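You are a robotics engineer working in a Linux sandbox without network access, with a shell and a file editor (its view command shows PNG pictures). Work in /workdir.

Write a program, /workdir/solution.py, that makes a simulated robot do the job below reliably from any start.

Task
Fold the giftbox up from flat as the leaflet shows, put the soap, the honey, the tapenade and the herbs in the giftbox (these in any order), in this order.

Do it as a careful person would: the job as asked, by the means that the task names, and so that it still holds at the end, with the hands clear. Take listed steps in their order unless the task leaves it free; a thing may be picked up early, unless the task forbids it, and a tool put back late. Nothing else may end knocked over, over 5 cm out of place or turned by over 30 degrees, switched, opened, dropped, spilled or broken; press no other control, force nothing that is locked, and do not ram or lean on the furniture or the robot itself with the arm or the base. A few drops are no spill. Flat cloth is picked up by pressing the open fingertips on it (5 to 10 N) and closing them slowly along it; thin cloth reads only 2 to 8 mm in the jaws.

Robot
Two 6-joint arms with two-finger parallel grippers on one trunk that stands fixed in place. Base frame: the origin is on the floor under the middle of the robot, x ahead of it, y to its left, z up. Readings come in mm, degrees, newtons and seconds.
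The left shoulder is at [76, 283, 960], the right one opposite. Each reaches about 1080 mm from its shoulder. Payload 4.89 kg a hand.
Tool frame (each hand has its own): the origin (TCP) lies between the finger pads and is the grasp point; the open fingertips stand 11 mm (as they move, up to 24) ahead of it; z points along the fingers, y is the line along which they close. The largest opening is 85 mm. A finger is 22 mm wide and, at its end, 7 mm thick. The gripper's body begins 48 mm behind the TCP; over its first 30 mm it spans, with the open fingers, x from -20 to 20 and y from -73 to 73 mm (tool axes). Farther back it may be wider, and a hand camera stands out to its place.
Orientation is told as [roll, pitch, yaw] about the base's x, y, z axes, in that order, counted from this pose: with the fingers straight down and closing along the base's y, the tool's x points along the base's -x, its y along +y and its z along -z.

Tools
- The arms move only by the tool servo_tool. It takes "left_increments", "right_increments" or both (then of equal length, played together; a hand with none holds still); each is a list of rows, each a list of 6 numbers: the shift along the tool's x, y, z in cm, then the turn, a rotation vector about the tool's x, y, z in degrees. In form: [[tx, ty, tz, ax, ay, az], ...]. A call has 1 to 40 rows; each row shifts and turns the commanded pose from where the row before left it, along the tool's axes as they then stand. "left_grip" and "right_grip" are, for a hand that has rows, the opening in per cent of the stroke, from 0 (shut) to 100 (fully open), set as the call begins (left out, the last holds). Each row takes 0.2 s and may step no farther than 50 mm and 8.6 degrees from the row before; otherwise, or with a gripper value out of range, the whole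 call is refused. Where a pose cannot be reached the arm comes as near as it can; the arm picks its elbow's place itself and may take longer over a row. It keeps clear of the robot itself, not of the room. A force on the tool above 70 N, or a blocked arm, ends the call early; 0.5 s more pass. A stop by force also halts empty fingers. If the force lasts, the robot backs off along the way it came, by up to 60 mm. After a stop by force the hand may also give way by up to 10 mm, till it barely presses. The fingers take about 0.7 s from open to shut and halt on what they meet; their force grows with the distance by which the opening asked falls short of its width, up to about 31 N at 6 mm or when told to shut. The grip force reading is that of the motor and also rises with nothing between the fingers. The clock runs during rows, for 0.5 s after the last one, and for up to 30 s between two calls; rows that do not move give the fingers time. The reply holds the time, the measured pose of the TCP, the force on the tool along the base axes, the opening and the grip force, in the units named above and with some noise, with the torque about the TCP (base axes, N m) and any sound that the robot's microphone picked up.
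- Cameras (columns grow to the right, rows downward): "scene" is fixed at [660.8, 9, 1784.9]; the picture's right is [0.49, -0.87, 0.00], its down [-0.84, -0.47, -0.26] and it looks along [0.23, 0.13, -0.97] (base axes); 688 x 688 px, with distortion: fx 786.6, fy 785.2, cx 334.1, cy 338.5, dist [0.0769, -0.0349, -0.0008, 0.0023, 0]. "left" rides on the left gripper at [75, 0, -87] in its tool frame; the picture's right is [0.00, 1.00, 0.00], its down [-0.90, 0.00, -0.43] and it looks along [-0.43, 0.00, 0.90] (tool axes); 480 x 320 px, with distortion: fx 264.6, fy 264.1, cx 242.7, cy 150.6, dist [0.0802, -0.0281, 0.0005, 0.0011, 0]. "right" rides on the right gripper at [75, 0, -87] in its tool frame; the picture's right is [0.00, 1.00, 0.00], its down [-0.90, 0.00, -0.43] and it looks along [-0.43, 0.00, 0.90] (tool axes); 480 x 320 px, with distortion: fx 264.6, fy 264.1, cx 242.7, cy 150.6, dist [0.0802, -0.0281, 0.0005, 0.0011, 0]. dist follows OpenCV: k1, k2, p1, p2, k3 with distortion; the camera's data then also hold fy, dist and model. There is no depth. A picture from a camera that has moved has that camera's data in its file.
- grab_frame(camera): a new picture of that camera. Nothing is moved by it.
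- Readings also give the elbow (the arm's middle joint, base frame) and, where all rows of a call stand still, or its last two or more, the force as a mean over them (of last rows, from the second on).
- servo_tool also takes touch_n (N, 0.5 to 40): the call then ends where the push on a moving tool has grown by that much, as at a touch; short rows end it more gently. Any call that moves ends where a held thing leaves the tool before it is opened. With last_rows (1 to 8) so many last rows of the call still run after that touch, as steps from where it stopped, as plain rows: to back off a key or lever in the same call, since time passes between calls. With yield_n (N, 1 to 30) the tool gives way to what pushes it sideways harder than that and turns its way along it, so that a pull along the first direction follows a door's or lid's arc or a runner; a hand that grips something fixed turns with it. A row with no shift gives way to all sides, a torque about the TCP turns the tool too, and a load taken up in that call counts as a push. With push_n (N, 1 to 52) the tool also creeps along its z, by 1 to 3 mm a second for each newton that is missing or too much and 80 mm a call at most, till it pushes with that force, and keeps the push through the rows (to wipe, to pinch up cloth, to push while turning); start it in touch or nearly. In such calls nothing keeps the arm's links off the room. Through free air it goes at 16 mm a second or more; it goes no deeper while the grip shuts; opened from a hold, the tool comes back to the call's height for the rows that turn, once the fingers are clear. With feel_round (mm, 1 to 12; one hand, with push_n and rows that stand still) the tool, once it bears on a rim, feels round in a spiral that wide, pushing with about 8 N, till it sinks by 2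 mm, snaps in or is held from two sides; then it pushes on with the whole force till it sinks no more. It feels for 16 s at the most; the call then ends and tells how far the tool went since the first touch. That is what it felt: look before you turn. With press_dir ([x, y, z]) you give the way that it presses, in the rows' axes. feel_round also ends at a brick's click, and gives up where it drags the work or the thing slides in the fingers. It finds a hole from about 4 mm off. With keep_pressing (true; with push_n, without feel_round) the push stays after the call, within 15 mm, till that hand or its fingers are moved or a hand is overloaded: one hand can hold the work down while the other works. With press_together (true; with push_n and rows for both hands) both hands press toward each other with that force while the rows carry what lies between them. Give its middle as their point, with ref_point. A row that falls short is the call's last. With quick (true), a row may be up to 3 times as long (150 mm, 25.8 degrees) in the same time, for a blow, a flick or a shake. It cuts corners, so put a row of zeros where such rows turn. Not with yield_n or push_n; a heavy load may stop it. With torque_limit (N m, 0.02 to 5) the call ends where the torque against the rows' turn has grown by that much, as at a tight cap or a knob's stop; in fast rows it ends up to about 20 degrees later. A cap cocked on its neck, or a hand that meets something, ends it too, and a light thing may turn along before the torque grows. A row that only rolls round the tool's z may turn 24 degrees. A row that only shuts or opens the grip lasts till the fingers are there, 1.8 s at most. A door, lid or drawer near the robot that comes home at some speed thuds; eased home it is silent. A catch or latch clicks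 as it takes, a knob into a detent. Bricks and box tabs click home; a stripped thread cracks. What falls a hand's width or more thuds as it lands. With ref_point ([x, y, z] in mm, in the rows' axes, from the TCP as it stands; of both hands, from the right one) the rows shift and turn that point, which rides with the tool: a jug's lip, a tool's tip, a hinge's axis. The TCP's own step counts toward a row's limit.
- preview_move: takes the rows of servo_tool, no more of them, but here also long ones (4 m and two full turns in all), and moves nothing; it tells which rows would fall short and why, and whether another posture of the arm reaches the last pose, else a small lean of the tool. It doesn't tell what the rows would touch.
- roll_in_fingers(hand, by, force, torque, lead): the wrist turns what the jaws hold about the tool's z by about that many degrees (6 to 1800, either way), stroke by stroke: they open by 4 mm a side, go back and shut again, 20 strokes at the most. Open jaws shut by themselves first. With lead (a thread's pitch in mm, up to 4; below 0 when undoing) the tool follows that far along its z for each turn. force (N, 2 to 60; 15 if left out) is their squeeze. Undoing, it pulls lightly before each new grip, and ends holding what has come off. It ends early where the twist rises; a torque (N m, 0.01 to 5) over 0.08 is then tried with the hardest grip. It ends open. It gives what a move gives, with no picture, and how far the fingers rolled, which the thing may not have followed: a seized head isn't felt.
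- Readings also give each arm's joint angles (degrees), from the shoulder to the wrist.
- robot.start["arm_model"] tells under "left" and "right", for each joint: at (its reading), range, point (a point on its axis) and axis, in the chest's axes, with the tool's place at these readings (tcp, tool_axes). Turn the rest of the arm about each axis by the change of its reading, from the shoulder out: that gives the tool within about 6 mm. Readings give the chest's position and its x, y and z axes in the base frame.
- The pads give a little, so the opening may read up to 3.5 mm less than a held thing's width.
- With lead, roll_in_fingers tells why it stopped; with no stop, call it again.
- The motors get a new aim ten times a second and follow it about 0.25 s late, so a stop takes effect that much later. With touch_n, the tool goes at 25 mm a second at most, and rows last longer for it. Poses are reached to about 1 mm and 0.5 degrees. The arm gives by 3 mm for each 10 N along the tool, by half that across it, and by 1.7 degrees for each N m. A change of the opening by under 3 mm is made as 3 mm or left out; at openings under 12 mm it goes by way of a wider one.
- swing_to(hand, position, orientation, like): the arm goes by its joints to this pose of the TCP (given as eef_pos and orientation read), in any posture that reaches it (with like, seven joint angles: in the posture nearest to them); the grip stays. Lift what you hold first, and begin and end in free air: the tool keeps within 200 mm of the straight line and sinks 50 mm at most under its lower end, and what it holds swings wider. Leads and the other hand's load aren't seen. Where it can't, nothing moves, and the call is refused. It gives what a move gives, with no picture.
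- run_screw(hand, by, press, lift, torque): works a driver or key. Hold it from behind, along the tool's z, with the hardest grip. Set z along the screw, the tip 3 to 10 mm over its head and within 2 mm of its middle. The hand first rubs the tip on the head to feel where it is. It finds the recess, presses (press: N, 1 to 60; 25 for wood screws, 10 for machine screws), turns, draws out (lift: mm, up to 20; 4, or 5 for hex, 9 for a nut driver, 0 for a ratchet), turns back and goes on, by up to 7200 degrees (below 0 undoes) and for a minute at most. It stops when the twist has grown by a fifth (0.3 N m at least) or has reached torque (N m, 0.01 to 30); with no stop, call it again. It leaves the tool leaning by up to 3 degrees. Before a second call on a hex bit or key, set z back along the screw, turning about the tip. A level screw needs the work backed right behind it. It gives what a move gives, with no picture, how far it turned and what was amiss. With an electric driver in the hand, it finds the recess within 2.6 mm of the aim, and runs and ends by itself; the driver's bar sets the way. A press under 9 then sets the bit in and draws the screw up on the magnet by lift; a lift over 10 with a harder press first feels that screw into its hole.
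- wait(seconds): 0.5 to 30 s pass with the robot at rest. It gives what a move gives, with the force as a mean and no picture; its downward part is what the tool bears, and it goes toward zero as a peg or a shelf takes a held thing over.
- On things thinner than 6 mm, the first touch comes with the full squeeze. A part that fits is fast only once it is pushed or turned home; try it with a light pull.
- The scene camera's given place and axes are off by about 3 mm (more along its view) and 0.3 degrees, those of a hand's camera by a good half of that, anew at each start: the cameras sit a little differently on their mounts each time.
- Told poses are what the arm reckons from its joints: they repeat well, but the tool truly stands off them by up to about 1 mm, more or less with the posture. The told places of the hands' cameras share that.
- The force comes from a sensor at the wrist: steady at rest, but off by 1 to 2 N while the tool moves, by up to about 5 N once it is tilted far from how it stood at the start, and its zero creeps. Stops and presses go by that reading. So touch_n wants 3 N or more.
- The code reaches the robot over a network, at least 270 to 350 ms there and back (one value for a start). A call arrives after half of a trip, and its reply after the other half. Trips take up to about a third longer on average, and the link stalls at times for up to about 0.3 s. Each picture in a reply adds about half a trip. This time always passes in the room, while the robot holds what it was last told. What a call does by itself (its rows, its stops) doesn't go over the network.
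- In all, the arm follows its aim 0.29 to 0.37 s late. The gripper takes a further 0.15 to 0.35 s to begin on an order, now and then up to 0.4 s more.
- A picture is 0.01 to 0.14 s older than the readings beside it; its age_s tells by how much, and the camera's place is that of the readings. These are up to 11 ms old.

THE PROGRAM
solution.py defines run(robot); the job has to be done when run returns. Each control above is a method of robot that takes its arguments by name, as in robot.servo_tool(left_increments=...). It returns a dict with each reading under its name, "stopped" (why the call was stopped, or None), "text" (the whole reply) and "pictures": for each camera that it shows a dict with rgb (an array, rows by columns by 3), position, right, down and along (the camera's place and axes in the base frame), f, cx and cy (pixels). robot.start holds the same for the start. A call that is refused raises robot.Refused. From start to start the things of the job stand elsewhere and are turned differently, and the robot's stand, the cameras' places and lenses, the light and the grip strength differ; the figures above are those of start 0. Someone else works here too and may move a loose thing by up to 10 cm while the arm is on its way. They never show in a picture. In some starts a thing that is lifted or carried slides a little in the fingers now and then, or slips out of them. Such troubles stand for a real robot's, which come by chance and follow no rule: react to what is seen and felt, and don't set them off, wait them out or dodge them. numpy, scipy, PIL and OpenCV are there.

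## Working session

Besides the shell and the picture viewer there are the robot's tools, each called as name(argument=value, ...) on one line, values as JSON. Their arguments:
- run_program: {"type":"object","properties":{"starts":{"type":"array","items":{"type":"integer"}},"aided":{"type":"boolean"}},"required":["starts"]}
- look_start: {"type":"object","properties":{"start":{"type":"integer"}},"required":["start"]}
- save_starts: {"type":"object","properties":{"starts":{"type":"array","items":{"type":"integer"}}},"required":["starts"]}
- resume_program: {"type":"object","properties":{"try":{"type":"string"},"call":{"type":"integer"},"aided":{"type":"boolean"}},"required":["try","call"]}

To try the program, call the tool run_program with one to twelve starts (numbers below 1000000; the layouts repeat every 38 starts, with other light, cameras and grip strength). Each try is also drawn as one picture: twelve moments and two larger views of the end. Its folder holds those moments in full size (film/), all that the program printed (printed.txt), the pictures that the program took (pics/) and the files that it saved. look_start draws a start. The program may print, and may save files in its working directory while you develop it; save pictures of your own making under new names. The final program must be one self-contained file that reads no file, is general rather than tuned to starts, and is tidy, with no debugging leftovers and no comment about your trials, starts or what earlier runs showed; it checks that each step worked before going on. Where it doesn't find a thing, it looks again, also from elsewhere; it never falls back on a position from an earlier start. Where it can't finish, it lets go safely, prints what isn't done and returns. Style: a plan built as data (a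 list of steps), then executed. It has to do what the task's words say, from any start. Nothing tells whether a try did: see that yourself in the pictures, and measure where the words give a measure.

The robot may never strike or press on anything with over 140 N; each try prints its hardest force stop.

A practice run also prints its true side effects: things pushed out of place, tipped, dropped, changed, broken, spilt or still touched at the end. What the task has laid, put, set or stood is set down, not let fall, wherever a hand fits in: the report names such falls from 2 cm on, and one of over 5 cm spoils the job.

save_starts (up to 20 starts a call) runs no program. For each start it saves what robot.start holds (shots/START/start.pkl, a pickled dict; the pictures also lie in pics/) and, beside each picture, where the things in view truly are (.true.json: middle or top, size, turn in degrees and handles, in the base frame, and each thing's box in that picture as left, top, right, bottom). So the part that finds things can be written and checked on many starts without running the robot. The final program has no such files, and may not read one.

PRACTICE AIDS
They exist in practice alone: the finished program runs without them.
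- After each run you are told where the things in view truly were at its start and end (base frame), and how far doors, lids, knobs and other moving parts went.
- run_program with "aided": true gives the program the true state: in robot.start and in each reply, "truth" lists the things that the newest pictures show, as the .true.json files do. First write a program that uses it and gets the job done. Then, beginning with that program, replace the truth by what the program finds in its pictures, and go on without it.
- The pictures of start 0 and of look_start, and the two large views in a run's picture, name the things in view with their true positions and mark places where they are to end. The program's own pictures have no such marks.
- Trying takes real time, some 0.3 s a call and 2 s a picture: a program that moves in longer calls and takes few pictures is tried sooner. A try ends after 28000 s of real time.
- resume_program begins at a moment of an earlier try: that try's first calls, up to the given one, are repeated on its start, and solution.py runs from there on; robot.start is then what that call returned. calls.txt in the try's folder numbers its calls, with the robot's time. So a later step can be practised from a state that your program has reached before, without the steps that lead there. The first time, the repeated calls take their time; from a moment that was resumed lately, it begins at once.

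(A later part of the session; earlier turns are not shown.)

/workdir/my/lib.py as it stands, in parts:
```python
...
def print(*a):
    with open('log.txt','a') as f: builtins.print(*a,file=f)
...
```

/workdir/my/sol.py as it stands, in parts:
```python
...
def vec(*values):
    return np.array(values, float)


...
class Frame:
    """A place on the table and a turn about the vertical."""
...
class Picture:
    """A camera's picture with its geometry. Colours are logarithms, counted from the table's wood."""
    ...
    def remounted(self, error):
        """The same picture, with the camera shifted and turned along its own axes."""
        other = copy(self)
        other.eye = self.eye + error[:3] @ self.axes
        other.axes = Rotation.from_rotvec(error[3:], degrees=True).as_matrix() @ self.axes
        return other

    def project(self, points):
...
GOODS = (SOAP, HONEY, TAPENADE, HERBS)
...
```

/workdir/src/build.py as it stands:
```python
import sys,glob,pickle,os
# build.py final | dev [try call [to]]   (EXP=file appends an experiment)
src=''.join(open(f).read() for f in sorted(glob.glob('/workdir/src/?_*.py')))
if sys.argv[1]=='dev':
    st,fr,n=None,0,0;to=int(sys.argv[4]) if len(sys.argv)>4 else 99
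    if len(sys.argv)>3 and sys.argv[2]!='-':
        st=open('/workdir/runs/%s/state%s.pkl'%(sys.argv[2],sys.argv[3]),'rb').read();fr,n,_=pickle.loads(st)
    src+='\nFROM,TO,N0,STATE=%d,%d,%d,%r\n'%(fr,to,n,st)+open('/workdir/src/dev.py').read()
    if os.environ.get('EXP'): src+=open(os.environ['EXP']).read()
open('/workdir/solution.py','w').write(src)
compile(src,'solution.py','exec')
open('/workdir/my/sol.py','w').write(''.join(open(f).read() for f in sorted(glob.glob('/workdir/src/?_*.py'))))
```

```bash
cd /workdir/src; cat d_fold.py
```

```text
# ---------------------------------------------------------------- the job's state and common moves

WORK_AREA = vec(780, 0, 760)         # the middle of the space that is searched for the blank
WORK_INSET = 34.0                    # while it is folded, the box's middle lies this far behind the table's edge
WORK_Y = 50.0                        # and this far to the left
PRESS = vec(-0.15, 0, -1)            # aimed this way, the springy arm pushes straight down


class Job:
    """The robot and what it knows so far."""

    def __init__(self, robot):
        self.arms = Arms(robot)
        self.box = None
        self.bench = None            # where the box is folded
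        self.hold = None             # the good that a hand holds

    @property
    def frame(self):
        return frame_of(self.box)


def expect(condition, complaint):
    if not condition:
        raise Trouble(complaint)


def nearer_hand(thing):
    return LEFT if thing["y"] > 0 else RIGHT


def park(job, *sides):
    """Take the hands up and out to their own sides, one after the other."""
    for side in sides:
        place, axes = job.arms.aim[side]
        rest = vec(580, WORK_Y + side * 350, 1000)
        if np.linalg.norm(place - rest) > 10:
            stretch = max(place[0] - 870, 0) / 4      # a far-stretched arm draws back as it rises
            risen = vec(place[0] - stretch, place[1], max(place[2], 910))
            job.arms.move(side, [(risen, axes), (rest, FINGERS_DOWN)])


def view(job, side, frame, distance, tilt):
    job.arms.move(side, [view_pose(frame, distance, tilt)], grip=WIDE_OPEN, rest=1)
    return job.arms.look(HAND[side])


def overviews(job):
    """Pictures of the whole work area, from one place after another."""
    park(job, RIGHT, LEFT)
    yield job.arms.look("scene")
    for side in HAND:
        for tilt in (0, 20):
            job.arms.move(side, [(vec(700, WORK_Y + side * 90, 1130), rot(Y, -tilt) @ FINGERS_DOWN)],
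                          grip=WIDE_OPEN, rest=1)
            picture = job.arms.look(HAND[side])
            park(job, side)
            yield picture


def spot_box(pictures, box, heights):
    """Search the pictures for the box, until one shows it clearly."""
    for picture in pictures:
        found = search_box(picture, box, 400, np.arange(-90, 90, 6), heights, 6)
        near = heights if len(heights) == 1 else found["z"] + np.arange(-30, 31, 10)
        found = search_box(picture, found, 20, np.arange(-6, 7, 2), near, 3)
        found = fit_box([picture], found, LOOSE)
        if edge_evidence([picture], found).mean() > 0.75:
            return found
    raise Trouble("the giftbox is not to be seen")


def survey(job, side, changes=()):
    """Look at the box and update it. The changes list other states that some creases may be in."""
    for _ in range(3):
        place, box = job.frame.origin, job.box
        lean = np.clip((place[0] - 690) / 6, 0, 22)
        pictures = [view(job, side, Frame(place + side * aside * Y, 0), 370, lean + tilt)
                    for aside, tilt in ((-75, 14), (75, -6))]
        if edge_evidence(pictures, box).mean() < 0.7:
            box = search_box(pictures[1], box, 120, np.arange(-36, 37, 2), [box["z"]], 3)
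        if not job.bench:
            box = fit_box(pictures, box, {**LOOSE, "z": 10.0})
        box = likeliest(pictures, box, changes)
        seen = edge_evidence(pictures, box).mean() > 0.7
        job.box = box if seen else spot_box(overviews(job), job.box, [job.box["z"]])
        if seen and np.linalg.norm(job.frame.origin - place) < 30:
            return
    raise Trouble("the giftbox is not to be seen clearly")


def press(job, side, depth, push):
    """Feel down by up to `depth`, then press on by `push`. Tells the TCP's height at the touch."""
    expect(job.arms.shift(side, -depth * Z, step=2, touch=4) == "touch", "the finger met nothing")
    height = job.arms.pose(side)[0][2]
    job.arms.shift(side, push * PRESS, rest=2)
    return height


def feel_to(job, side, *poses):
    expect(job.arms.move(side, poses, step=5, touch=6) == "there", "something is in the way")


def check_pinned(job, side, springy=()):
    """See with the free hand that the pinned box lies about as thought, and how its springy creases stand."""
    frame = job.frame
    picture = view(job, side, Frame(frame.point((0, side * 140, 0)), frame.yaw), 330, -13)
    box = fit_box([picture], fit_box([picture], job.box, LOOSE), {**LOOSE, **dict.fromkeys(springy, 6.0)})
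    off = off_by(frame_of(box), frame)
    expect(edge_evidence([picture], box).mean() > 0.55 and off < 22, "the giftbox has moved")
    job.box = box if off > 9 else placed(box, frame)


def pin(job, side, spot, lean, tip):
    """Press the base on the table with one hand."""
    frame, spot = job.frame, vec(*spot, 0)
    park(job, -side)
    job.arms.move(side, [frame.pose(spot + height * Z, lean, tip) for height in (130, 60)], grip=0)
    feel_to(job, side, frame.pose(spot + 7 * Z, lean, tip))
    press(job, side, 12, 9)
    check_pinned(job, -side)


def pin_for_end(job, end):
    pin(job, -end, (0, -end * 30), rot(X, end * 35) @ rot(Z, -end * 90), (-11, 0, SHUT_TIP))


def against(frame, point, normal, lean, gap=CARD / 2):
    """The shut fingertips touch the plane through the point, from the side of its normal."""
    corners = vec(*[(x, y, 0) for x in (-11, 11) for y in (-7, 7)]) @ (lean @ FINGERS_DOWN).T
    return frame.pose(point + (gap + (corners @ normal).max()) * normal, lean)


def off_by(frame, goal, reach=160):
    """How far those parts of the box that lie within reach of its middle are from where they should be."""
    return np.linalg.norm((frame.origin - goal.origin)[:2]) + reach * abs(sin(frame.yaw - goal.yaw))


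def drag_flat(job, goal):
    """Drag the flat blank with two fingertips. It turns only while it slides, hence the detour."""
    start, side, tip = job.frame, nearer_hand(job.box), tip_at(80)
    park(job, -side)
    job.arms.move(side, [start.pose(height * Z, tip=tip) for height in (110, 40)], grip=80)
    feel_to(job, side, start.pose(10 * Z, tip=tip))
    height = press(job, side, 20, 4) - tip[2] - CARD
    start = Frame((*start.origin[:2], job.arms.aim[side][0][2] - tip[2]), start.yaw)
    end = Frame((*goal.origin[:2], start.origin[2]), goal.yaw)
    way = end.origin - start.origin
    detour = np.clip(4 * abs(end.yaw - start.yaw) - np.linalg.norm(way) / 2, 0, 70) * side * Y
    job.arms.move(side, [Frame(start.origin + 1.05 * share * way + sin(180 * share) * detour,
                               start.yaw + 1.15 * share * (end.yaw - start.yaw)).pose(0 * Z, tip=tip)
                         for share in np.linspace(0.1, 1, 10)], rest=1)
    job.arms.shift(side, 120 * Z)
    job.box = {**placed(job.box, goal), "z": height}
    survey(job, side)


def lead_by_wall(job, face, goal):
    """Take a standing long wall in the fingers and lead the box over the table."""
    start, lean, wall = job.frame, rot(Z, 90), vec(face * HALF_WIDTH, 0, 15.5)
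    end = Frame((*goal.origin[:2], start.origin[2]), goal.yaw)
    park(job, LEFT)
    job.arms.move(RIGHT, [start.pose(wall + vec(4 * face, 0, height), lean) for height in (110, 42)], grip=44)
    feel_to(job, RIGHT, start.pose(wall, lean))
    job.arms.grip(RIGHT, 0)
    held = 0.8 < job.arms.opening(RIGHT) < 5
    if held:
        swerve = -abs(end.yaw - start.yaw) / 7 * X   # keeps the turning flaps off the trays
        way = [(start.toward(end, share).pose(wall, lean), share) for share in np.linspace(0, 1, 25)]
        job.arms.move(RIGHT, [(place + sin(180 * share) * swerve, axes) for (place, axes), share in way], rest=2)
    place, axes = job.arms.pose(RIGHT)
    job.arms.grip(RIGHT, 44)
    job.arms.shift(RIGHT, 110 * Z)
    expect(held, "the fingers missed the wall")
    yaw = np.degrees(np.arctan2(-axes[1, 1], -axes[0, 1]))
    job.box = placed(job.box, Frame((*(place - rot(Z, yaw) @ wall)[:2], start.origin[2]), yaw))
    if abs(yaw) > 90:
        job.box = turned_round(job.box)
    survey(job, RIGHT)


def slide(job, goal, tolerance):
    """Bring the box to a place on the table."""
    for _ in range(6):
        if off_by(job.frame, goal) < tolerance:
            return
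        standing = [face for face in (NEAR, FAR) if job.box["wall", face] > 60]
        if standing:
            lead_by_wall(job, standing[0], goal)
        else:
            drag_flat(job, goal)
    expect(off_by(job.frame, goal) < 1.5 * tolerance, "the giftbox does not slide to its place")


# ---------------------------------------------------------------- folding

def end_state(end, angles):
    return {(part, end): angle for part, angle in zip(("outer", "top", "inner"), angles)}


def open_states(end, *bends):
    """The ways in which an end flap may stand open, when it is bent by so much at the wall's top."""
    return [end_state(end, (outer, min(bend, 45), max(bend - 45, 0))) for bend in bends for outer in range(0, 61, 4)]


def find_blank(job):
    first = Picture(job.arms.robot.start["pictures"]["scene"])
    flat = placed(dict.fromkeys(CREASES, 0.0), Frame(WORK_AREA, 0))
    job.box = spot_box(chain([first], overviews(job)), flat, WORK_AREA[2] + vec(-40, 0, 40))
    side = nearer_hand(job.box)
    park(job, -side)
    survey(job, side)


def find_bench(job):
    """Find the table's front edge, first roughly and then finely, with one hand's camera or the other's."""
    first = nearer_hand(job.box)
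    for side, aside in ((first, 0), (-first, 100), (first, 100)):
        park(job, -side)
        edge = Frame((job.box["x"] - 135, WORK_Y, job.box["z"]), 0)
        for distance, reach, step in ((360, 110, 2), (300, 25, 0.7)):
            if edge:
                picture = view(job, side, Frame(edge.point(side * aside * Y), edge.yaw), distance, -13)
                edge = find_table_edge(picture, edge, reach, step)
        if edge:
            job.bench = Frame(edge.point(WORK_INSET * X), edge.yaw)
            return
    raise Trouble("the table's edge is not to be seen")


def slide_to_edge(job):
    slide(job, job.bench, 22)


def calibrate(job, side):
    """Learn how a hand's camera sits on its mount and sees colours, with the flat blank as the target."""
    park(job, -side)
    place = job.frame.origin
    pictures = [view(job, side, Frame(place, turn), distance, tilt)
                for turn, distance, tilt in ((85, 360, -13), (0, 260, 0), (-85, 360, -13), (0, 370, 10))]
    mount = fit_mount(pictures, job.box)
    pictures = [picture.remounted(mount) for picture in pictures]
    box = fit_box(pictures, job.box, LOOSE)
    expect(min(edge_evidence([picture], box).mean() for picture in pictures) > 0.6, "the views disagree")
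    job.box, job.arms.mounts[HAND[side]] = box, mount
    job.arms.woods[HAND[side]] = WOOD + table_colour(pictures, job.frame)


def fold_near_wall(job):
    """Scoop the overhanging long wall up and bend it well over, so that it springs back upright."""
    slide(job, job.bench, 28)
    pin(job, LEFT, (20, 20), rot(X, -40), (0, 7, SHUT_TIP))
    frame, lean, tip = job.frame, rot(Y, -35) @ rot(Z, 90), (0, -7, SHUT_TIP)

    def at(angle):
        up = vec(-cos(angle), 0, sin(angle))
        if angle < 55:
            return frame.pose(vec(8 - HALF_WIDTH, 0, -11.5) + WALL_HEIGHT * up, lean, tip)
        return against(frame, vec(-HALF_WIDTH, 0, CARD / 2) + 29 * up, vec(-sin(angle), 0, -cos(angle)), lean)

    job.arms.move(RIGHT, [frame.pose(spot, lean, tip) for spot in ((-130, 0, 80), (-120, 0, -22))], grip=0)
    job.arms.move(RIGHT, [frame.pose((-97, 0, -22), lean, tip), *map(at, np.linspace(0, 150, 13))],
                  step=15, rest=3)
    job.arms.move(RIGHT, [*map(at, np.linspace(150, 55, 6)), frame.pose((-110, 0, 40), lean, tip)], step=20)
    job.arms.shift(RIGHT, 100 * Z)
    job.box["wall", NEAR] = LEANING
    park(job, LEFT)
    survey(job, RIGHT, [{("wall", NEAR): angle} for angle in range(0, 101, 5)])
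    expect(job.box["wall", NEAR] > 65, "the long wall did not stay up")


def turn_round(job):
    """Spin the box by half a turn, so that the other long wall overhangs the table."""
    if job.box["wall", FAR] < 60:
        lead_by_wall(job, NEAR, Frame(job.bench.origin, job.bench.yaw - 180))
    expect(job.box["wall", FAR] > 60, "the giftbox did not turn")


def fold_ears(job, end):
    """Swing both ears of one end in, far enough that they spring back square."""
    pin_for_end(job, end)
    frame = job.frame

    def at(face, angle, gap=CARD / 2, lift=0.0):
        up, inward = wall_axes(job.box, face)
        point = (vec(face * HALF_WIDTH, end * EAR_CREASE, 0) + 22 * up
                 + 36 * (cos(angle) * end * Y + sin(angle) * inward))
        normal = (sin(angle) * end * Y - cos(angle) * inward) * (1, 1, 0)
        return against(frame, vec(*point[:2], 16 + lift), normal / np.linalg.norm(normal), UPRIGHT, gap)

    for face in (FAR, NEAR):
        if job.box["ear", face, end] < 70:
            job.arms.move(end, [at(face, 0, 16, 70), at(face, 0, 16)], grip=0)
            job.arms.move(end, [at(face, angle) for angle in np.linspace(0, 156, 13)], rest=2)
            job.arms.move(end, [*(at(face, angle) for angle in np.linspace(156, 70, 7)), at(face, 70, 3, 70)])
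            job.box["ear", face, end] = 87.0
    park(job, end)
    job.arms.shift(-end, 130 * Z)
    survey(job, -end, [{("ear", face, end): 0 for face in faces} for faces in ([FAR], [NEAR], [FAR, NEAR])])
    expect(min(job.box["ear", face, end] for face in (FAR, NEAR)) > 70, "an ear still sticks out")


def raise_end(job, end):
    """Lift the end flap by the side that overhangs the table, and crease it upright."""
    slide(job, job.bench, 10)
    pin_for_end(job, end)
    frame, lean, tip = job.frame, rot(Y, -62) @ rot(Z, -end * 90), (-11, end * 7, 12)

    def at(angle, out=0.0, lift=0.0):
        x = np.interp(angle, [20, 40], [-57, -51]) - out
        return frame.pose((x, end * (HALF_LENGTH + 70 * cos(angle) + 1), 70 * sin(angle) + lift), lean, tip)

    job.arms.move(end, [at(0, 40, 90), at(0, 25, -10)], grip=0)
    job.arms.move(end, [at(0, 0, -10)], step=5, touch=6)
    job.arms.move(end, [at(angle) for angle in np.linspace(0, 85, 10)], rest=2)
    job.arms.move(end, [*map(at, np.linspace(85, 30, 5)), at(30, 35), at(30, 35, 100)])
    job.box.update(end_state(end, RAISED))
    park(job, end)
    job.arms.shift(-end, 130 * Z)
    survey(job, -end, open_states(end, 0))
    expect(job.box["outer", end] > 34, "the end wall did not come up")


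def pin_by_ears(job, end):
    """Press one end's ears down on the base. That stands both long walls upright and holds the box."""
    frame, lean = job.frame, rot(Z, -end * 90)

    def at(y, z, opening):
        return frame.pose((0, end * y, z), lean, tip_at(opening))

    park(job, -end)
    job.arms.move(end, [at(91, 130, 52), at(91, 50, 52)], grip=52, rest=1)
    for y, z, opening in ((91, 44, 44), (88, 39, 35), (79, 33, 26)):
        job.arms.move(end, [at(y, z, opening)], grip=opening, step=2, rest=1)
        expect(job.arms.force(end)[2] < 20, "something is in the way")
    for z in range(24, 8, -3):
        job.arms.move(end, [at(78, z, 24)], grip=24, step=2, rest=1)
        if job.arms.force(end)[2] > 13:
            break
    expect(job.arms.force(end)[2] > 9, "the fingers missed the ears")
    job.box.update(dict.fromkeys(LONG_WALLS, 90.0))
    check_pinned(job, -end, LONG_WALLS)
    expect(min(job.box[wall] for wall in LONG_WALLS) > 85, "a long wall still leans out")


def roll_end(job, end):
    """Roll the inner wall over the ears and squeeze it upright, so that its tabs drop in the slots.

    Tells the bend that the flap keeps if it springs open again.
    """
    frame, arms, bend = job.frame, job.arms, job.box["top", end] + job.box["inner", end]

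    def polar(angle, radius):
        return radius * vec(0, end * cos(angle), sin(angle))

    def from_crease(spot, lean, tip):
        return frame.pose(end * (HALF_LENGTH + 1) * Y + spot, rot(X, -end * lean), tip)

    def push(*spots):
        """The back of the inner finger lies so far up the inner wall, with the outer wall at that angle."""
        return 40, 45, [from_crease(polar(angle, WALL_HEIGHT) + polar(angle + bend, far),
                                    np.clip(90 - angle - bend, 0, 45), tip_at(40) - end * 27 * Y)
                        for angle, far in spots]

    def scoop(opening, lean, *spots):
        """The tip of the outer finger lies against the outer wall, at (angle, radius) spots."""
        return opening, 30, [from_crease(polar(*spot), lean, tip_at(opening) + end * opening / 2 * Y)
                             for spot in spots]

    def tuck(opening, step, *spots):
        """The pad of the inner finger goes through (y, z) spots, while the outer one backs the wall."""
        return opening, step, [frame.pose((0, end * (y + opening / 2), z), tip=tip_at(opening)) for y, z in spots]

    def play(strokes, most):
        """Tells whether the card gave way to every stroke under so many newtons."""
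        for opening, step, poses in strokes:
            for way in (poses, *[poses[-1:]] * 4):
                if arms.move(end, way, grip=opening, step=step, rest=2) == "there":
                    break
            if arms.force(end)[2] > most:
                return False
        return True

    if bend < 70:
        over = [push((50 - bend / 2, 126), (25 - bend / 3, 71), (31, 36)),
                push(*((angle, 36) for angle in range(36, 91, 6))),
                tuck(40, 5, *((98 + 33 * cos(angle), 45.6 + 33 * sin(angle))
                              for angle in np.arange(105 + bend, 181, 15)))]
    else:
        over = [scoop(80, 55, (45, 130), (16, 60), *((angle, 37) for angle in range(16, 51, 8))),
                scoop(56, 48, *((angle, 34) for angle in range(54, 85, 6))),
                *(scoop(opening, lean, (86, 34)) for opening, lean in ((47, 32), (40, 16)))]
    rolled = play([*over, tuck(40, 4, (64, 36))], 10)
    for _ in range(3 if rolled else 0):
        play([tuck(29, 4, (65, 31)), tuck(21, 4, (72, 25), (74, 13)), tuck(18, 3, (76, 6)),
              tuck(12, 3, (81, 6)), tuck(0, 3, (88.6, 5))], 30)
        if arms.opening(end) < 8:
            # Clamped, the tabs ride too high: they sink in while a loose grip keeps them over the slots.
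            pad = end * frame.local(arms.pose(end)[0])[1] - 3.8
            play([tuck(9, 1, (pad, 5)), tuck(12, 0.3, (pad, 5))], 30)
            break
    arms.grip(end, 80)
    return 95 if rolled else max(bend, 45)


def close_end(job, end):
    """Roll one end wall in, and see that it stays so."""
    slide(job, job.bench, 28)
    if job.box["outer", end] < 32:
        raise_end(job, end)
    if is_locked(job.box, -end):
        pin_for_end(job, end)
    else:
        pin_by_ears(job, -end)
    job.arms.clicks = 0
    bend = roll_end(job, end)
    job.box.update({**end_state(end, LOCKED), **dict.fromkeys(LONG_WALLS, 88.0)})
    park(job, end)
    job.arms.shift(-end, 130 * Z)
    survey(job, -end, open_states(end, 0, bend))
    expect(is_locked(job.box, end), "the end wall sprang open again")


def press_tabs(job, end):
    """Press down on the rolled end wall, a little harder each time, until both of its tabs have clicked."""
    frame, arms, side = job.frame, job.arms, -end
    for across_box in (0, 25, -20):
        if arms.clicks >= 2:
            break
        top = vec(across_box, end * EAR_CREASE, WALL_HEIGHT)
        park(job, end)
        arms.move(side, [frame.pose(top + height * Z) for height in (70, 12)], grip=0)
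        expect(arms.shift(side, -20 * Z, step=2, touch=4) == "touch", "the finger missed the end wall")
        for _ in range(8):
            if arms.clicks < 2 and arms.force(side)[2] < 40:
                arms.shift(side, 3 * PRESS, rest=2)
        arms.move(side, [frame.pose(top + 70 * Z)])
    expect(arms.clicks >= 2, "the tabs did not click home")


def slide_back(job):
    """Put the box well on the table again, square to its edge."""
    slide(job, Frame(job.bench.point(60 * X), job.bench.yaw), 15)
```

```bash
cd /workdir/src; cat b_box.py dev.py; cat ../my/exp_data.py
```

```text
# ---------------------------------------------------------------- the giftbox and how it is seen

CARD = 1.6                           # thickness
HALF_WIDTH, HALF_LENGTH = 61.0, 90.8  # from the middle of the base to its creases
EAR_CREASE = 88.5
WALL_HEIGHT = 44.0
WALL_TOP = 4.8
LONG_WALLS = [("wall", NEAR), ("wall", FAR)]
CREASES = (LONG_WALLS
           + [("ear", face, end) for face in (NEAR, FAR) for end in HAND]
           + [(part, end) for end in HAND for part in ("outer", "top", "inner")])
LEANING = 76.0                       # a long wall that nothing holds springs back to this angle
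LOOSE = {"x": 8.0, "y": 8.0, "yaw": 3.0}    # how far the box may lie off its known place
RAISED, LOCKED = (41, 1, 1), (90, 86, 94)   # angles of an end's outer, top and inner creases


def outline_of(*corners):
    """Points every few mm along a polygon."""
    corners = np.array(corners, float)
    return np.vstack([np.linspace(a, b, max(int(np.linalg.norm(b - a) / 4), 1), endpoint=False)
                      for a, b in zip(corners, np.roll(corners, -1, 0))])


def strip(half_width, start, end):
    return outline_of((-half_width, start), (half_width, start), (half_width, end), (-half_width, end))


BASE_PANEL = strip(HALF_WIDTH, -HALF_LENGTH, HALF_LENGTH)
WALL_PANEL = strip(EAR_CREASE, 0, WALL_HEIGHT)
EAR_PANEL = outline_of((0, 2), (0, 42.5), (32.5, 40.5), (57.8, 26.5), (57.8, 6), (53.5, 2))
END_PANELS = (("outer", WALL_HEIGHT, strip(62, 0, WALL_HEIGHT)),
              ("top", WALL_TOP, strip(60, 0, WALL_TOP)),
              ("inner", WALL_HEIGHT, outline_of((-59, 0), (59, 0), (56, 44), (-56, 44))))


def frame_of(box):
    """A box is a dict of its place ("x", "y", "z", "yaw") and of the angles of its CREASES."""
    return Frame((box["x"], box["y"], box["z"]), box["yaw"])


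def placed(box, frame):
    return {**box, **dict(zip("xyz", frame.origin)), "yaw": frame.yaw}


def turned_round(box):
    """The same box, told from its other side."""
    mirrored = {name: box[(name[0], *(-sign for sign in name[1:]))] for name in CREASES}
    return {**box, **mirrored, "yaw": box["yaw"] % 360 - 180}


def is_locked(box, end):
    return box["outer", end] == LOCKED[0]


def wall_axes(box, face):
    """Up a long wall, and square to it into the box."""
    angle = box["wall", face]
    return vec(face * cos(angle), 0, sin(angle)), vec(-face * sin(angle), 0, cos(angle))


def card_faces(box, eye):
    """The outlines of those faces of the box's panels that are turned to the eye."""
    middle = Z * CARD / 2
    panels = [(middle, X, Y, BASE_PANEL)]
    for face in (NEAR, FAR):
        up, inward = wall_axes(box, face)
        crease = middle + face * HALF_WIDTH * X
        panels.append((crease, Y, up, WALL_PANEL))
        for end in HAND:
            angle = box["ear", face, end]
            panels.append((crease + end * EAR_CREASE * Y, cos(angle) * end * Y + sin(angle) * inward,
                           up, EAR_PANEL))
    for end in HAND:
        crease, angle = middle + end * HALF_LENGTH * Y, 0
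        for part, length, shape in END_PANELS:
            angle += box[part, end]
            along = vec(0, end * cos(angle), sin(angle))
            panels.append((crease, X, along, shape))
            crease = crease + length * along
    frame, faces = frame_of(box), []
    for origin, u, v, shape in panels:
        normal = np.cross(u, v)
        skin = origin + normal * np.sign(normal @ (frame.local(eye) - origin)) * CARD / 2
        faces.append(frame.point(skin + shape[:, :1] * u + shape[:, 1:] * v))
    return faces


def filled(size, polygons):
    mask = np.zeros(size, np.float32)
    for polygon in polygons:
        cv2.fillPoly(mask, [np.round(polygon * 8).astype(np.int32)], 1.0, shift=3)
    return mask


def silhouette(picture, box):
    """Which outline points lie on the box's silhouette, with their pixels and outward normals."""
    polygons = [picture.project(face) for face in card_faces(box, picture.eye)]
    normals = []
    for polygon in polygons:
        normal = (np.roll(polygon, -1, 0) - np.roll(polygon, 1, 0))[:, ::-1] * (1, -1)
        normal *= np.sign(np.sum(normal * (polygon - polygon.mean(0))))
        normals.append(normal / (np.linalg.norm(normal, axis=1, keepdims=True) + 1e-9))
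    pixels, normals = np.vstack(polygons), np.vstack(normals)
    cover = across(filled(picture.card.shape, polygons), pixels, normals, vec(-3, 2, 5))
    index = np.flatnonzero((cover[:, 0] > 0.9) & (cover[:, 1] < 0.3) & (cover[:, 2] < 0.1))
    return index, pixels[index], normals[index]


def across(image, pixels, normals, offsets):
    return sample(image, pixels[:, None] + offsets[:, None] * normals[:, None])


def edge_evidence(pictures, box):
    """For each point of the silhouette, from 0 to 1: whether yellow card ends there."""
    evidence = [[0.0]]
    for picture in pictures:
        _, pixels, normals = silhouette(picture, box)
        inside, outside = across(picture.card, pixels, normals, vec(-3, 3)).T
        evidence.append(np.clip(np.nan_to_num(inside - outside) / 0.3, 0, 1))
    return np.concatenate(evidence)


def search_box(picture, box, radius, turns, heights, cell):
    """The place near the given one at which the box's silhouette covers the yellow card best."""
    half = int(235 / cell)
    steps = np.arange(-half - int(radius / cell), half + int(radius / cell) + 1) * cell
    card = np.clip(picture.card - np.percentile(picture.card, 45), 0, 0.7).astype(np.float32)
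    best, found = -np.inf, box
    for height in heights:
        centre = picture.cast(frame_of(box).origin, height)
        top = np.nan_to_num(sample(card, picture.project(Frame(centre, 0).grid(steps, steps))))
        for turn in turns:
            trial = placed(box, Frame(centre, box["yaw"] + turn))
            inside = filled((2 * half + 1,) * 2, [(picture.cast(face, height) - centre)[:, :2] / cell + half
                                                  for face in card_faces(trial, picture.eye)])
            band = np.ones((2 * round(18 / cell) + 1,) * 2, np.uint8)
            ring, rim = cv2.dilate(inside, band) - inside, inside - 0.7 * cv2.erode(inside, band)
            match = cv2.matchTemplate(top, rim / rim.sum() - ring / ring.sum(), cv2.TM_CCORR)
            _, score, _, (column, row) = cv2.minMaxLoc(match)
            if score > best:
                place = centre + vec(steps[column + half], steps[row + half], 0)
                best, found = score, placed(box, Frame(place, trial["yaw"]))
    return found


def edge_marks(picture, box, reach):
    """Where the card truly ends, within `reach` pixels of each point of the silhouette."""
    offsets = np.arange(-reach - 1.5, reach + 4.6, 0.25)
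    index, pixels, normals = silhouette(picture, box)
    profile = across(picture.card, pixels, normals, offsets)
    drop = np.nan_to_num(profile[:, :-24] - np.maximum(profile[:, 12:-12], profile[:, 24:]))
    at = drop.argmax(1)
    clear = (drop.max(1) > 0.12) & (at > 0) & (at < drop.shape[1] - 1)
    return index[clear], (pixels + offsets[at + 6, None] * normals)[clear], normals[clear]


def fit_edges(model, spread):
    """The corrections, each about as large as its spread, that lay a model on the card's edges.

    The model turns corrections into pictures and a box.
    """
    def misses(values, marks):
        pictures, box = model(values)
        parts = [values / spread]
        for picture, (index, targets, normals) in zip(pictures, marks):
            pixels = picture.project(np.vstack(card_faces(box, picture.eye))[index])
            parts.append(np.sum((pixels - targets) * normals, 1) / 3)
        return np.concatenate(parts)

    values = np.zeros(len(spread))
    for reach in (9, 5, 3):
        pictures, box = model(values)
        marks = [edge_marks(picture, box, reach) for picture in pictures]
        values = least_squares(misses, values, x_scale=spread, loss="cauchy", f_scale=reach / 7,
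                               max_nfev=8, args=(marks,)).x
    return values


def corrected(box, names, values):
    return {**box, **{name: box[name] + value for name, value in zip(names, values)}}


def fit_box(pictures, box, free):
    """Refine the box. `free` tells which of its values may be off, and how far."""
    return corrected(box, free, fit_edges(lambda values: (pictures, corrected(box, free, values)),
                                          vec(*free.values())))


def fit_mount(pictures, box):
    """How a camera sits off its told place, from pictures of the box taken from all round."""
    def model(values):
        return ([picture.remounted(values[:6]) for picture in pictures],
                corrected(box, ("x", "y", "yaw"), values[6:]))

    return fit_edges(model, vec(1.5, 1.5, 2.5, 0.2, 0.2, 0.2, 8, 8, 3))[:6]


def settle(pictures, box):
    """Refine the box's place, and the angles of those creases that spring back."""
    springy = [("outer", end) for end in HAND if not is_locked(box, end)]
    if len(springy) == 2:
        springy += LONG_WALLS
        box = {**box, **{wall: min(box[wall], LEANING) for wall in LONG_WALLS}}
    return fit_box(pictures, fit_box(pictures, box, LOOSE),
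                   {**LOOSE, **{name: 3.0 for name in springy if box[name] > 10}})


def likeliest(pictures, box, changes):
    """The box, as it is or with one of the changes, that the pictures bear out best."""
    def support(trial):
        return np.sum(edge_evidence(pictures, trial) - 0.75)

    best = settle(pictures, box)
    for start in (box, best) if changes else ():
        changed = max(({**start, **change} for change in changes), key=support)
        best = max(best, settle(pictures, changed), key=support)
    return best



# ---- dev wrapper
import builtins,pickle,traceback
np.set_printoptions(precision=1,suppress=True,linewidth=200)
def print(*a):
    with open('log.txt','a') as f: builtins.print(*a,file=f)
class Spy:
    def __init__(s,r): s.r=r;s.start=r.start;s.Refused=r.Refused;s.n=N0;s.T={};s.H={};s.fresh=set();s.t=0;s.take(r.start)
    def take(s,o):
        t=o.get('truth') or []
        if isinstance(t,dict): t=t.get('things',t)
        for x in t: s.T[x['name']]=x;s.fresh.add(x['name'])
        return o
    def grab_frame(s,**k): 
        s.n+=1;o=s.take(s.r.grab_frame(**k));s.H[s.n]=dict(s.T);pickle.dump(s.H,open('truth.pkl','wb'));return o
    def __getattr__(s,n):
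        def f(**k): s.n+=1;return getattr(s.r,n)(**k)
        return f
    def servo_tool(s,**k):
        s.n+=1;o=s.r.servo_tool(**k);h='left' if 'left_increments' in k else 'right';g='left' if h=='right' else 'right';s.t=o['t']
        extra=[l for l in o['text'].splitlines() if not l.startswith(('t:','left_','right_','chest','left joints','right joints','stopped in row','stops so far'))]
        st=(o['stopped'] or '');st='touch' if "row's line" in st else st.replace('; the commanded pose is now the measured one','')
        print(' .%d'%s.n,h[0],vec(*o[h+'_eef_pos']),'F',vec(*o[h+'_force']),'w',o[h+'_grip_width'],'oF',o[g+'_force'][2],st,*(['%s=%.0f'%(short(x['name']),x['now']) for x in sorted(o.get('truth') or [],key=lambda x:x['name']) if x.get('now',0)>45 and 'ear' not in x['name']] if ROLL else []))
        if extra: print('  TEXT',s.n,extra)
        return s.take(o)
def short(n): return ''.join(w[0] for w in n.split()[1:]).upper()
def report(job,tag,box=None):
    b=box or job.box;s=job.arms.robot;out=[tag,frame_of(b).origin,'%.1f'%b['yaw'],' '.join('%s%+d=%.0f'%(n[0][0],n[1],b[n]) for n in CREASES if b[n] and n[0] in('wall','outer'))]
    if 'giftbox' in s.T:
        g=s.T['giftbox'];out+=['ERR',frame_of(b).origin-g['centre']+Z,'%.1f'%(b['yaw']-(g['yaw']%180-90))]
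        if not box: out+=[' '.join('%s=%.0f'%(short(n),t['now']) for n,t in sorted(s.T.items()) if abs(t.get('now',0))>3 and n in s.fresh)]
    s.fresh=set();print(*out)
_ev=edge_evidence;LAST={'e':np.zeros(1),'b':None}
def edge_evidence(p,b): LAST.update(e=_ev(p,b),b=b);return LAST['e']
_survey=survey
def survey(job,side,*a):
    try: _survey(job,side,*a)
    finally: report(job,'  SURVEY%s q%.2f'%(HAND[side][0],LAST['e'].mean()))
_pin=check_pinned
def check_pinned(job,*a):
    try: _pin(job,*a)
    finally: report(job,'  PIN q%.2f'%LAST['e'].mean(),LAST['b'])
ROLL=[]
_roll=roll_end
def roll_end(*a):
    ROLL.append(1)
    try: return _roll(*a)
    finally: ROLL.clear()
def wrap(i,st):
    def act(job,*a):
        s=job.arms.robot;print('STEP',i,st.name,'call',s.n,'t',s.t)
        d={k:((v.origin.tolist(),float(v.yaw)) if isinstance(v,Frame) else v) for k,v in vars(job).items() if k!='arms'}
        d['_cams']=[{k:v.tolist() for k,v in m.items()} for m in (job.arms.mounts,job.arms.woods)];d['hold']=None
        pickle.dump((i,s.n,d),open('state%d.pkl'%s.n,'wb'))
        try:
            st.action(job,*a)
            if 'calib' in st.name: report(job,'  CALIB %s'%np.array2string(job.arms.mounts[HAND[a[0]]],precision=2))
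            if i==1: print('  BENCH',job.bench.origin,job.bench.yaw)
        except Exception as e: print('  TROUBLE',repr(e) if isinstance(e,Trouble) else traceback.format_exc());raise
    return Step(st.name,act,st.arguments,st.needed_later)
_fit_good=fit_good
def fit_good(p,g,n):
    l=_fit_good(p,g,n);t=SPY[0].T.get(g.name)
    print('  FIT%d'%len(p),g.name,frame_of(l).origin,'yaw %.0f tip %d m %.2f'%(l['yaw'],l['tip'],l['match']),*(['ERR',frame_of(l).origin-(*t['centre'][:2],t['foot_top_z'][0]),t['yaw']%180-90,t['tilt']] if t else []))
    return l
_si=shows_inside
def shows_inside(p,g,b):
    print('  INSIDE',*('%.2f'%_si(p,x,b) for x in GOODS))
    return _si(p,g,b)
_wb=watch_box
def watch_box(job,side):
    try: return _wb(job,side)
    finally: report(job,'  WATCH q%.2f'%LAST['e'].mean(),LAST['b'])
PLAN=[wrap(i,s) for i,s in enumerate(PLAN)]
PLAN=PLAN[FROM:TO] if TO>0 else [s for i,s in enumerate(PLAN) if i>=FROM and not 4<i<16]
SPY=[]
_Job=Job
def Job(robot):
    j=_Job(robot)
    for k,v in (pickle.loads(STATE)[2] if STATE else {}).items(): setattr(j,k,Frame(*v) if isinstance(v,tuple) else v)
    if hasattr(j,'_cams'): j.arms.mounts={k:np.array(v) for k,v in j._cams[0].items()};j.arms.woods={k:np.float32(v) for k,v in j._cams[1].items()}
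    return j
if 'run' in globals(): _run=run
else:
    def _run(robot):
        j=Job(robot)
        try:
            for s in PLAN: s.action(j,*s.arguments)
        except Exception: pass
def run(robot): SPY.append(Spy(robot));_run(SPY[0])

def shoot(job,good,c,yaw,side,D):
    a=job.arms;s=a.robot;P={}
    def snap(name,cam):
        d=s.grab_frame(camera=cam)['pictures'][cam]
        P[name]={**{k:(np.asarray(v).tolist() if k!='rgb' else None) for k,v in d.items()},'cam':cam,'png':cv2.imencode('.png',np.asarray(d['rgb'],np.uint8))[1].tobytes()}
    def at(name,*poses): a.move(side,poses,grip=85,rest=1);snap(name,HAND[side])
    foot=vec(c[0],c[1],773);tilt=reach_tilt(side,foot);sight=vec(-sin(13),0,cos(13))
    at('far',view_pose(Frame(job.bench.point((300,side*170,0)),0),380,22))
    at('mid',view_pose(Frame(job.bench.point((110,side*170,0)),0),380,5))
    at('top',*[Frame(foot+25*Z,0).pose((0,0,0),rot(Y,-t)@rot(Z,side*r),HAND_CAMERA+260*sight) for r,t in((85,tilt+3),(140,max(tilt-8,13)))])
    at('side',Frame(foot+25*Z,0).pose((0,0,0),rot(Y,-tilt+6)@rot(Z,side*85),HAND_CAMERA+260*sight))
    for n,(aside,more) in zip('ab',((30,3),(-50,28))): at(n,view_pose(Frame(foot+(0,side*aside,25),0),230,tilt+more))
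    t=s.T[good.name];c=t['centre']
    hd=side*-20+side*18;g=hd+(yaw-hd+45)%90-45;tilt=max(reach_tilt(side,foot,g),reach_tilt(side,HOME[0],g-side*36))
    lie=dict(x=c[0],y=c[1],z=c[2]-good.width/2,yaw=yaw,tip=90)
    f=Frame(frame_of(lie).origin,g);_,w,tall=np.ptp(f.local(solids(good,lie)),axis=(0,1))
    h=Hold(good,f,side,max(tall-16,19),rot(Y,-tilt),w);p,ax=h.pose(f)
    at('hover',(p-55*ax[:,2],ax))
    D.append(dict(good=good.name,truth=t,yaw=yaw,pics=P,side=side))
    pickle.dump(dict(D=D,mounts={k:v.tolist() for k,v in a.mounts.items()},woods={k:v.tolist() for k,v in a.woods.items()},box=job.box,bench=(job.bench.origin.tolist(),float(job.bench.yaw))),open('data_%s.pkl'%good.name,'wb'))
    print('  LIE',good.name,c,'yaw',yaw,'true',t['yaw'],t['tilt'])
    a.move(side,[(p,ax)],step=5,touch=6);a.grip(side,0);print('  GRIP',a.opening(side),w)
    job.hold=h;carry(job,h.pose(f,30))
    return h,abs((g-yaw+45)%180-45)>45
def run(robot):
    s=Spy(robot);SPY.append(s);job=Job(s);a=job.arms;rng=np.random.default_rng(5)
    for good in WHICH:
        D=[];back_off(job)
        try:
            take(job,good,spot_good(job,good));h=job.hold;side=h.side;home=h.source.origin+(0,{'tapenade':15,'honey':-15,'herbs':-40}[good.name],0)
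            HOME[:]=[home];p,ax=a.aim[side];spot=vec(770,50+side*230,p[2]+40)
            carry(job,(spot,ax),(spot,rot(Y,27)@ax),(spot,rot(Z,side*90)@rot(Y,27)@ax),(spot,rot(Z,side*90)@rot(Y,86)@ax))
            a.shift(side,-130*Z,step=5,touch=4);let_go(job);yaw=side*90;a.move(side,[(spot+60*Z,rot(Z,side*90)@FINGERS_DOWN)]);park(job,side)
        except Trouble as e: print('TROUBLE',e);return
        for k in range(11):
            try:
                a.look('scene');h,lengthwise=shoot(job,good,s.T[good.name]['centre'],yaw,side,D)
                turn=-side*36;f=Frame(home,h.source.yaw+turn)
                if not k: carry(job,h.pose(h.source,80),h.pose(f,80))
                p,ax=h.pose(f,30);carry(job,(p,ax@rot(Y,rng.uniform(0,15)*lengthwise*SIGN)))
                a.shift(side,-50*Z,step=4,touch=4);let_go(job);yaw+=turn;park(job,side)
            except Trouble as e:
                print('TROUBLE',e);job.hold=None;a.grip(side,85);park(job,side)
        attempt(job,[x for x in PLAN if good.name in x.name][0])
SIGN=-1;HOME=[]
WHICH=(HONEY,TAPENADE,HERBS)
```

```bash
cd /workdir/src && python3 build.py final && cd ../my && nproc && cat > k0.py <<'EOF'
import pickle,cv2,numpy as np,importlib,sys
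import sol
from sol import *
np.set_printoptions(precision=2,suppress=True,linewidth=200)
G={g.name:g for g in GOODS}
def load(name,run='059_start1336'):
    d=pickle.load(open(f'/workdir/runs/{run}/data_{name}.pkl','rb'))
    for s in d['D']:
        s['P']={}
        for k,p in s['pics'].items():
            p['rgb']=cv2.imdecode(np.frombuffer(p['png'],np.uint8),1)
            s['P'][k]=Picture(p,np.float32(d['woods'][p['cam']])).remounted(np.array(d['mounts'][p['cam']]))
    d['bench']=Frame(*d['bench'])
    return d
EOF
cat > k1.py <<'EOF'
from k0 import *
for name in ('honey','tapenade','herbs'):
    d=load(name);rows=[]
    for k in ('far','mid','top','side','a','b','hover'):
        row=[]
        for s in d['D']:
            P=s['P'][k];c=vec(*s['truth']['centre']);u=P.project(c);r=55*P.focal[0]/np.linalg.norm(c-P.eye)
            M=np.float32([[r/64,0,u[0]-r],[0,r/64,u[1]-r]])
            row.append(cv2.warpAffine(s['pics'][k]['rgb'],M,(128,128),flags=cv2.WARP_INVERSE_MAP|cv2.INTER_LINEAR))
        rows.append(np.hstack(row))
    cv2.imwrite(f'k_{name}.png',np.vstack(rows)[...,::-1])
    print(name,len(d['D']),[(np.round(s['truth']['centre']).tolist(),round(s['truth']['yaw']),s['truth']['tilt']) for s in d['D']])
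EOF
python3 k1.py
```

```text
2
honey 11 [([754.0, 263.0, 787.0], 1, 90), ([996.0, 268.0, 795.0], -36, 90), ([999.0, 259.0, 795.0], -70, 90), ([994.0, 266.0, 795.0], -107, 90), ([994.0, 269.0, 795.0], -142, 90), ([996.0, 269.0, 795.0], -179, 90), ([1004.0, 263.0, 795.0], 146, 90), ([997.0, 263.0, 795.0], 110, 90), ([993.0, 269.0, 795.0], 74, 90), ([995.0, 268.0, 795.0], 37, 90), ([991.0, 269.0, 795.0], 1, 90)]
tapenade 11 [([772.0, -164.0, 787.0], 180, 90), ([988.0, -176.0, 795.0], -144, 90), ([987.0, -177.0, 795.0], -108, 90), ([985.0, -177.0, 795.0], -72, 90), ([988.0, -180.0, 795.0], -36, 90), ([986.0, -176.0, 795.0], 0, 90), ([995.0, -171.0, 795.0], 36, 90), ([986.0, -178.0, 795.0], 72, 90), ([985.0, -178.0, 795.0], 108, 90), ([986.0, -178.0, 795.0], 144, 90), ([992.0, -176.0, 795.0], -180, 90)]
herbs 11 [([773.0, -156.0, 785.0], 180, 90), ([989.0, -120.0, 793.0], -144, 90), ([989.0, -121.0, 792.0], -107, 90), ([995.0, -129.0, 793.0], -109, 90), ([1000.0, -127.0, 793.0], -98, 90), ([1000.0, -127.0, 793.0], -98, 90), ([1000.0, -116.0, 793.0], -73, 90), ([997.0, -119.0, 792.0], -36, 90), ([990.0, -122.0, 793.0], 1, 90), ([989.0, -122.0, 793.0], 36, 90), ([995.0, -103.0, 793.0], 72, 90)]
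```

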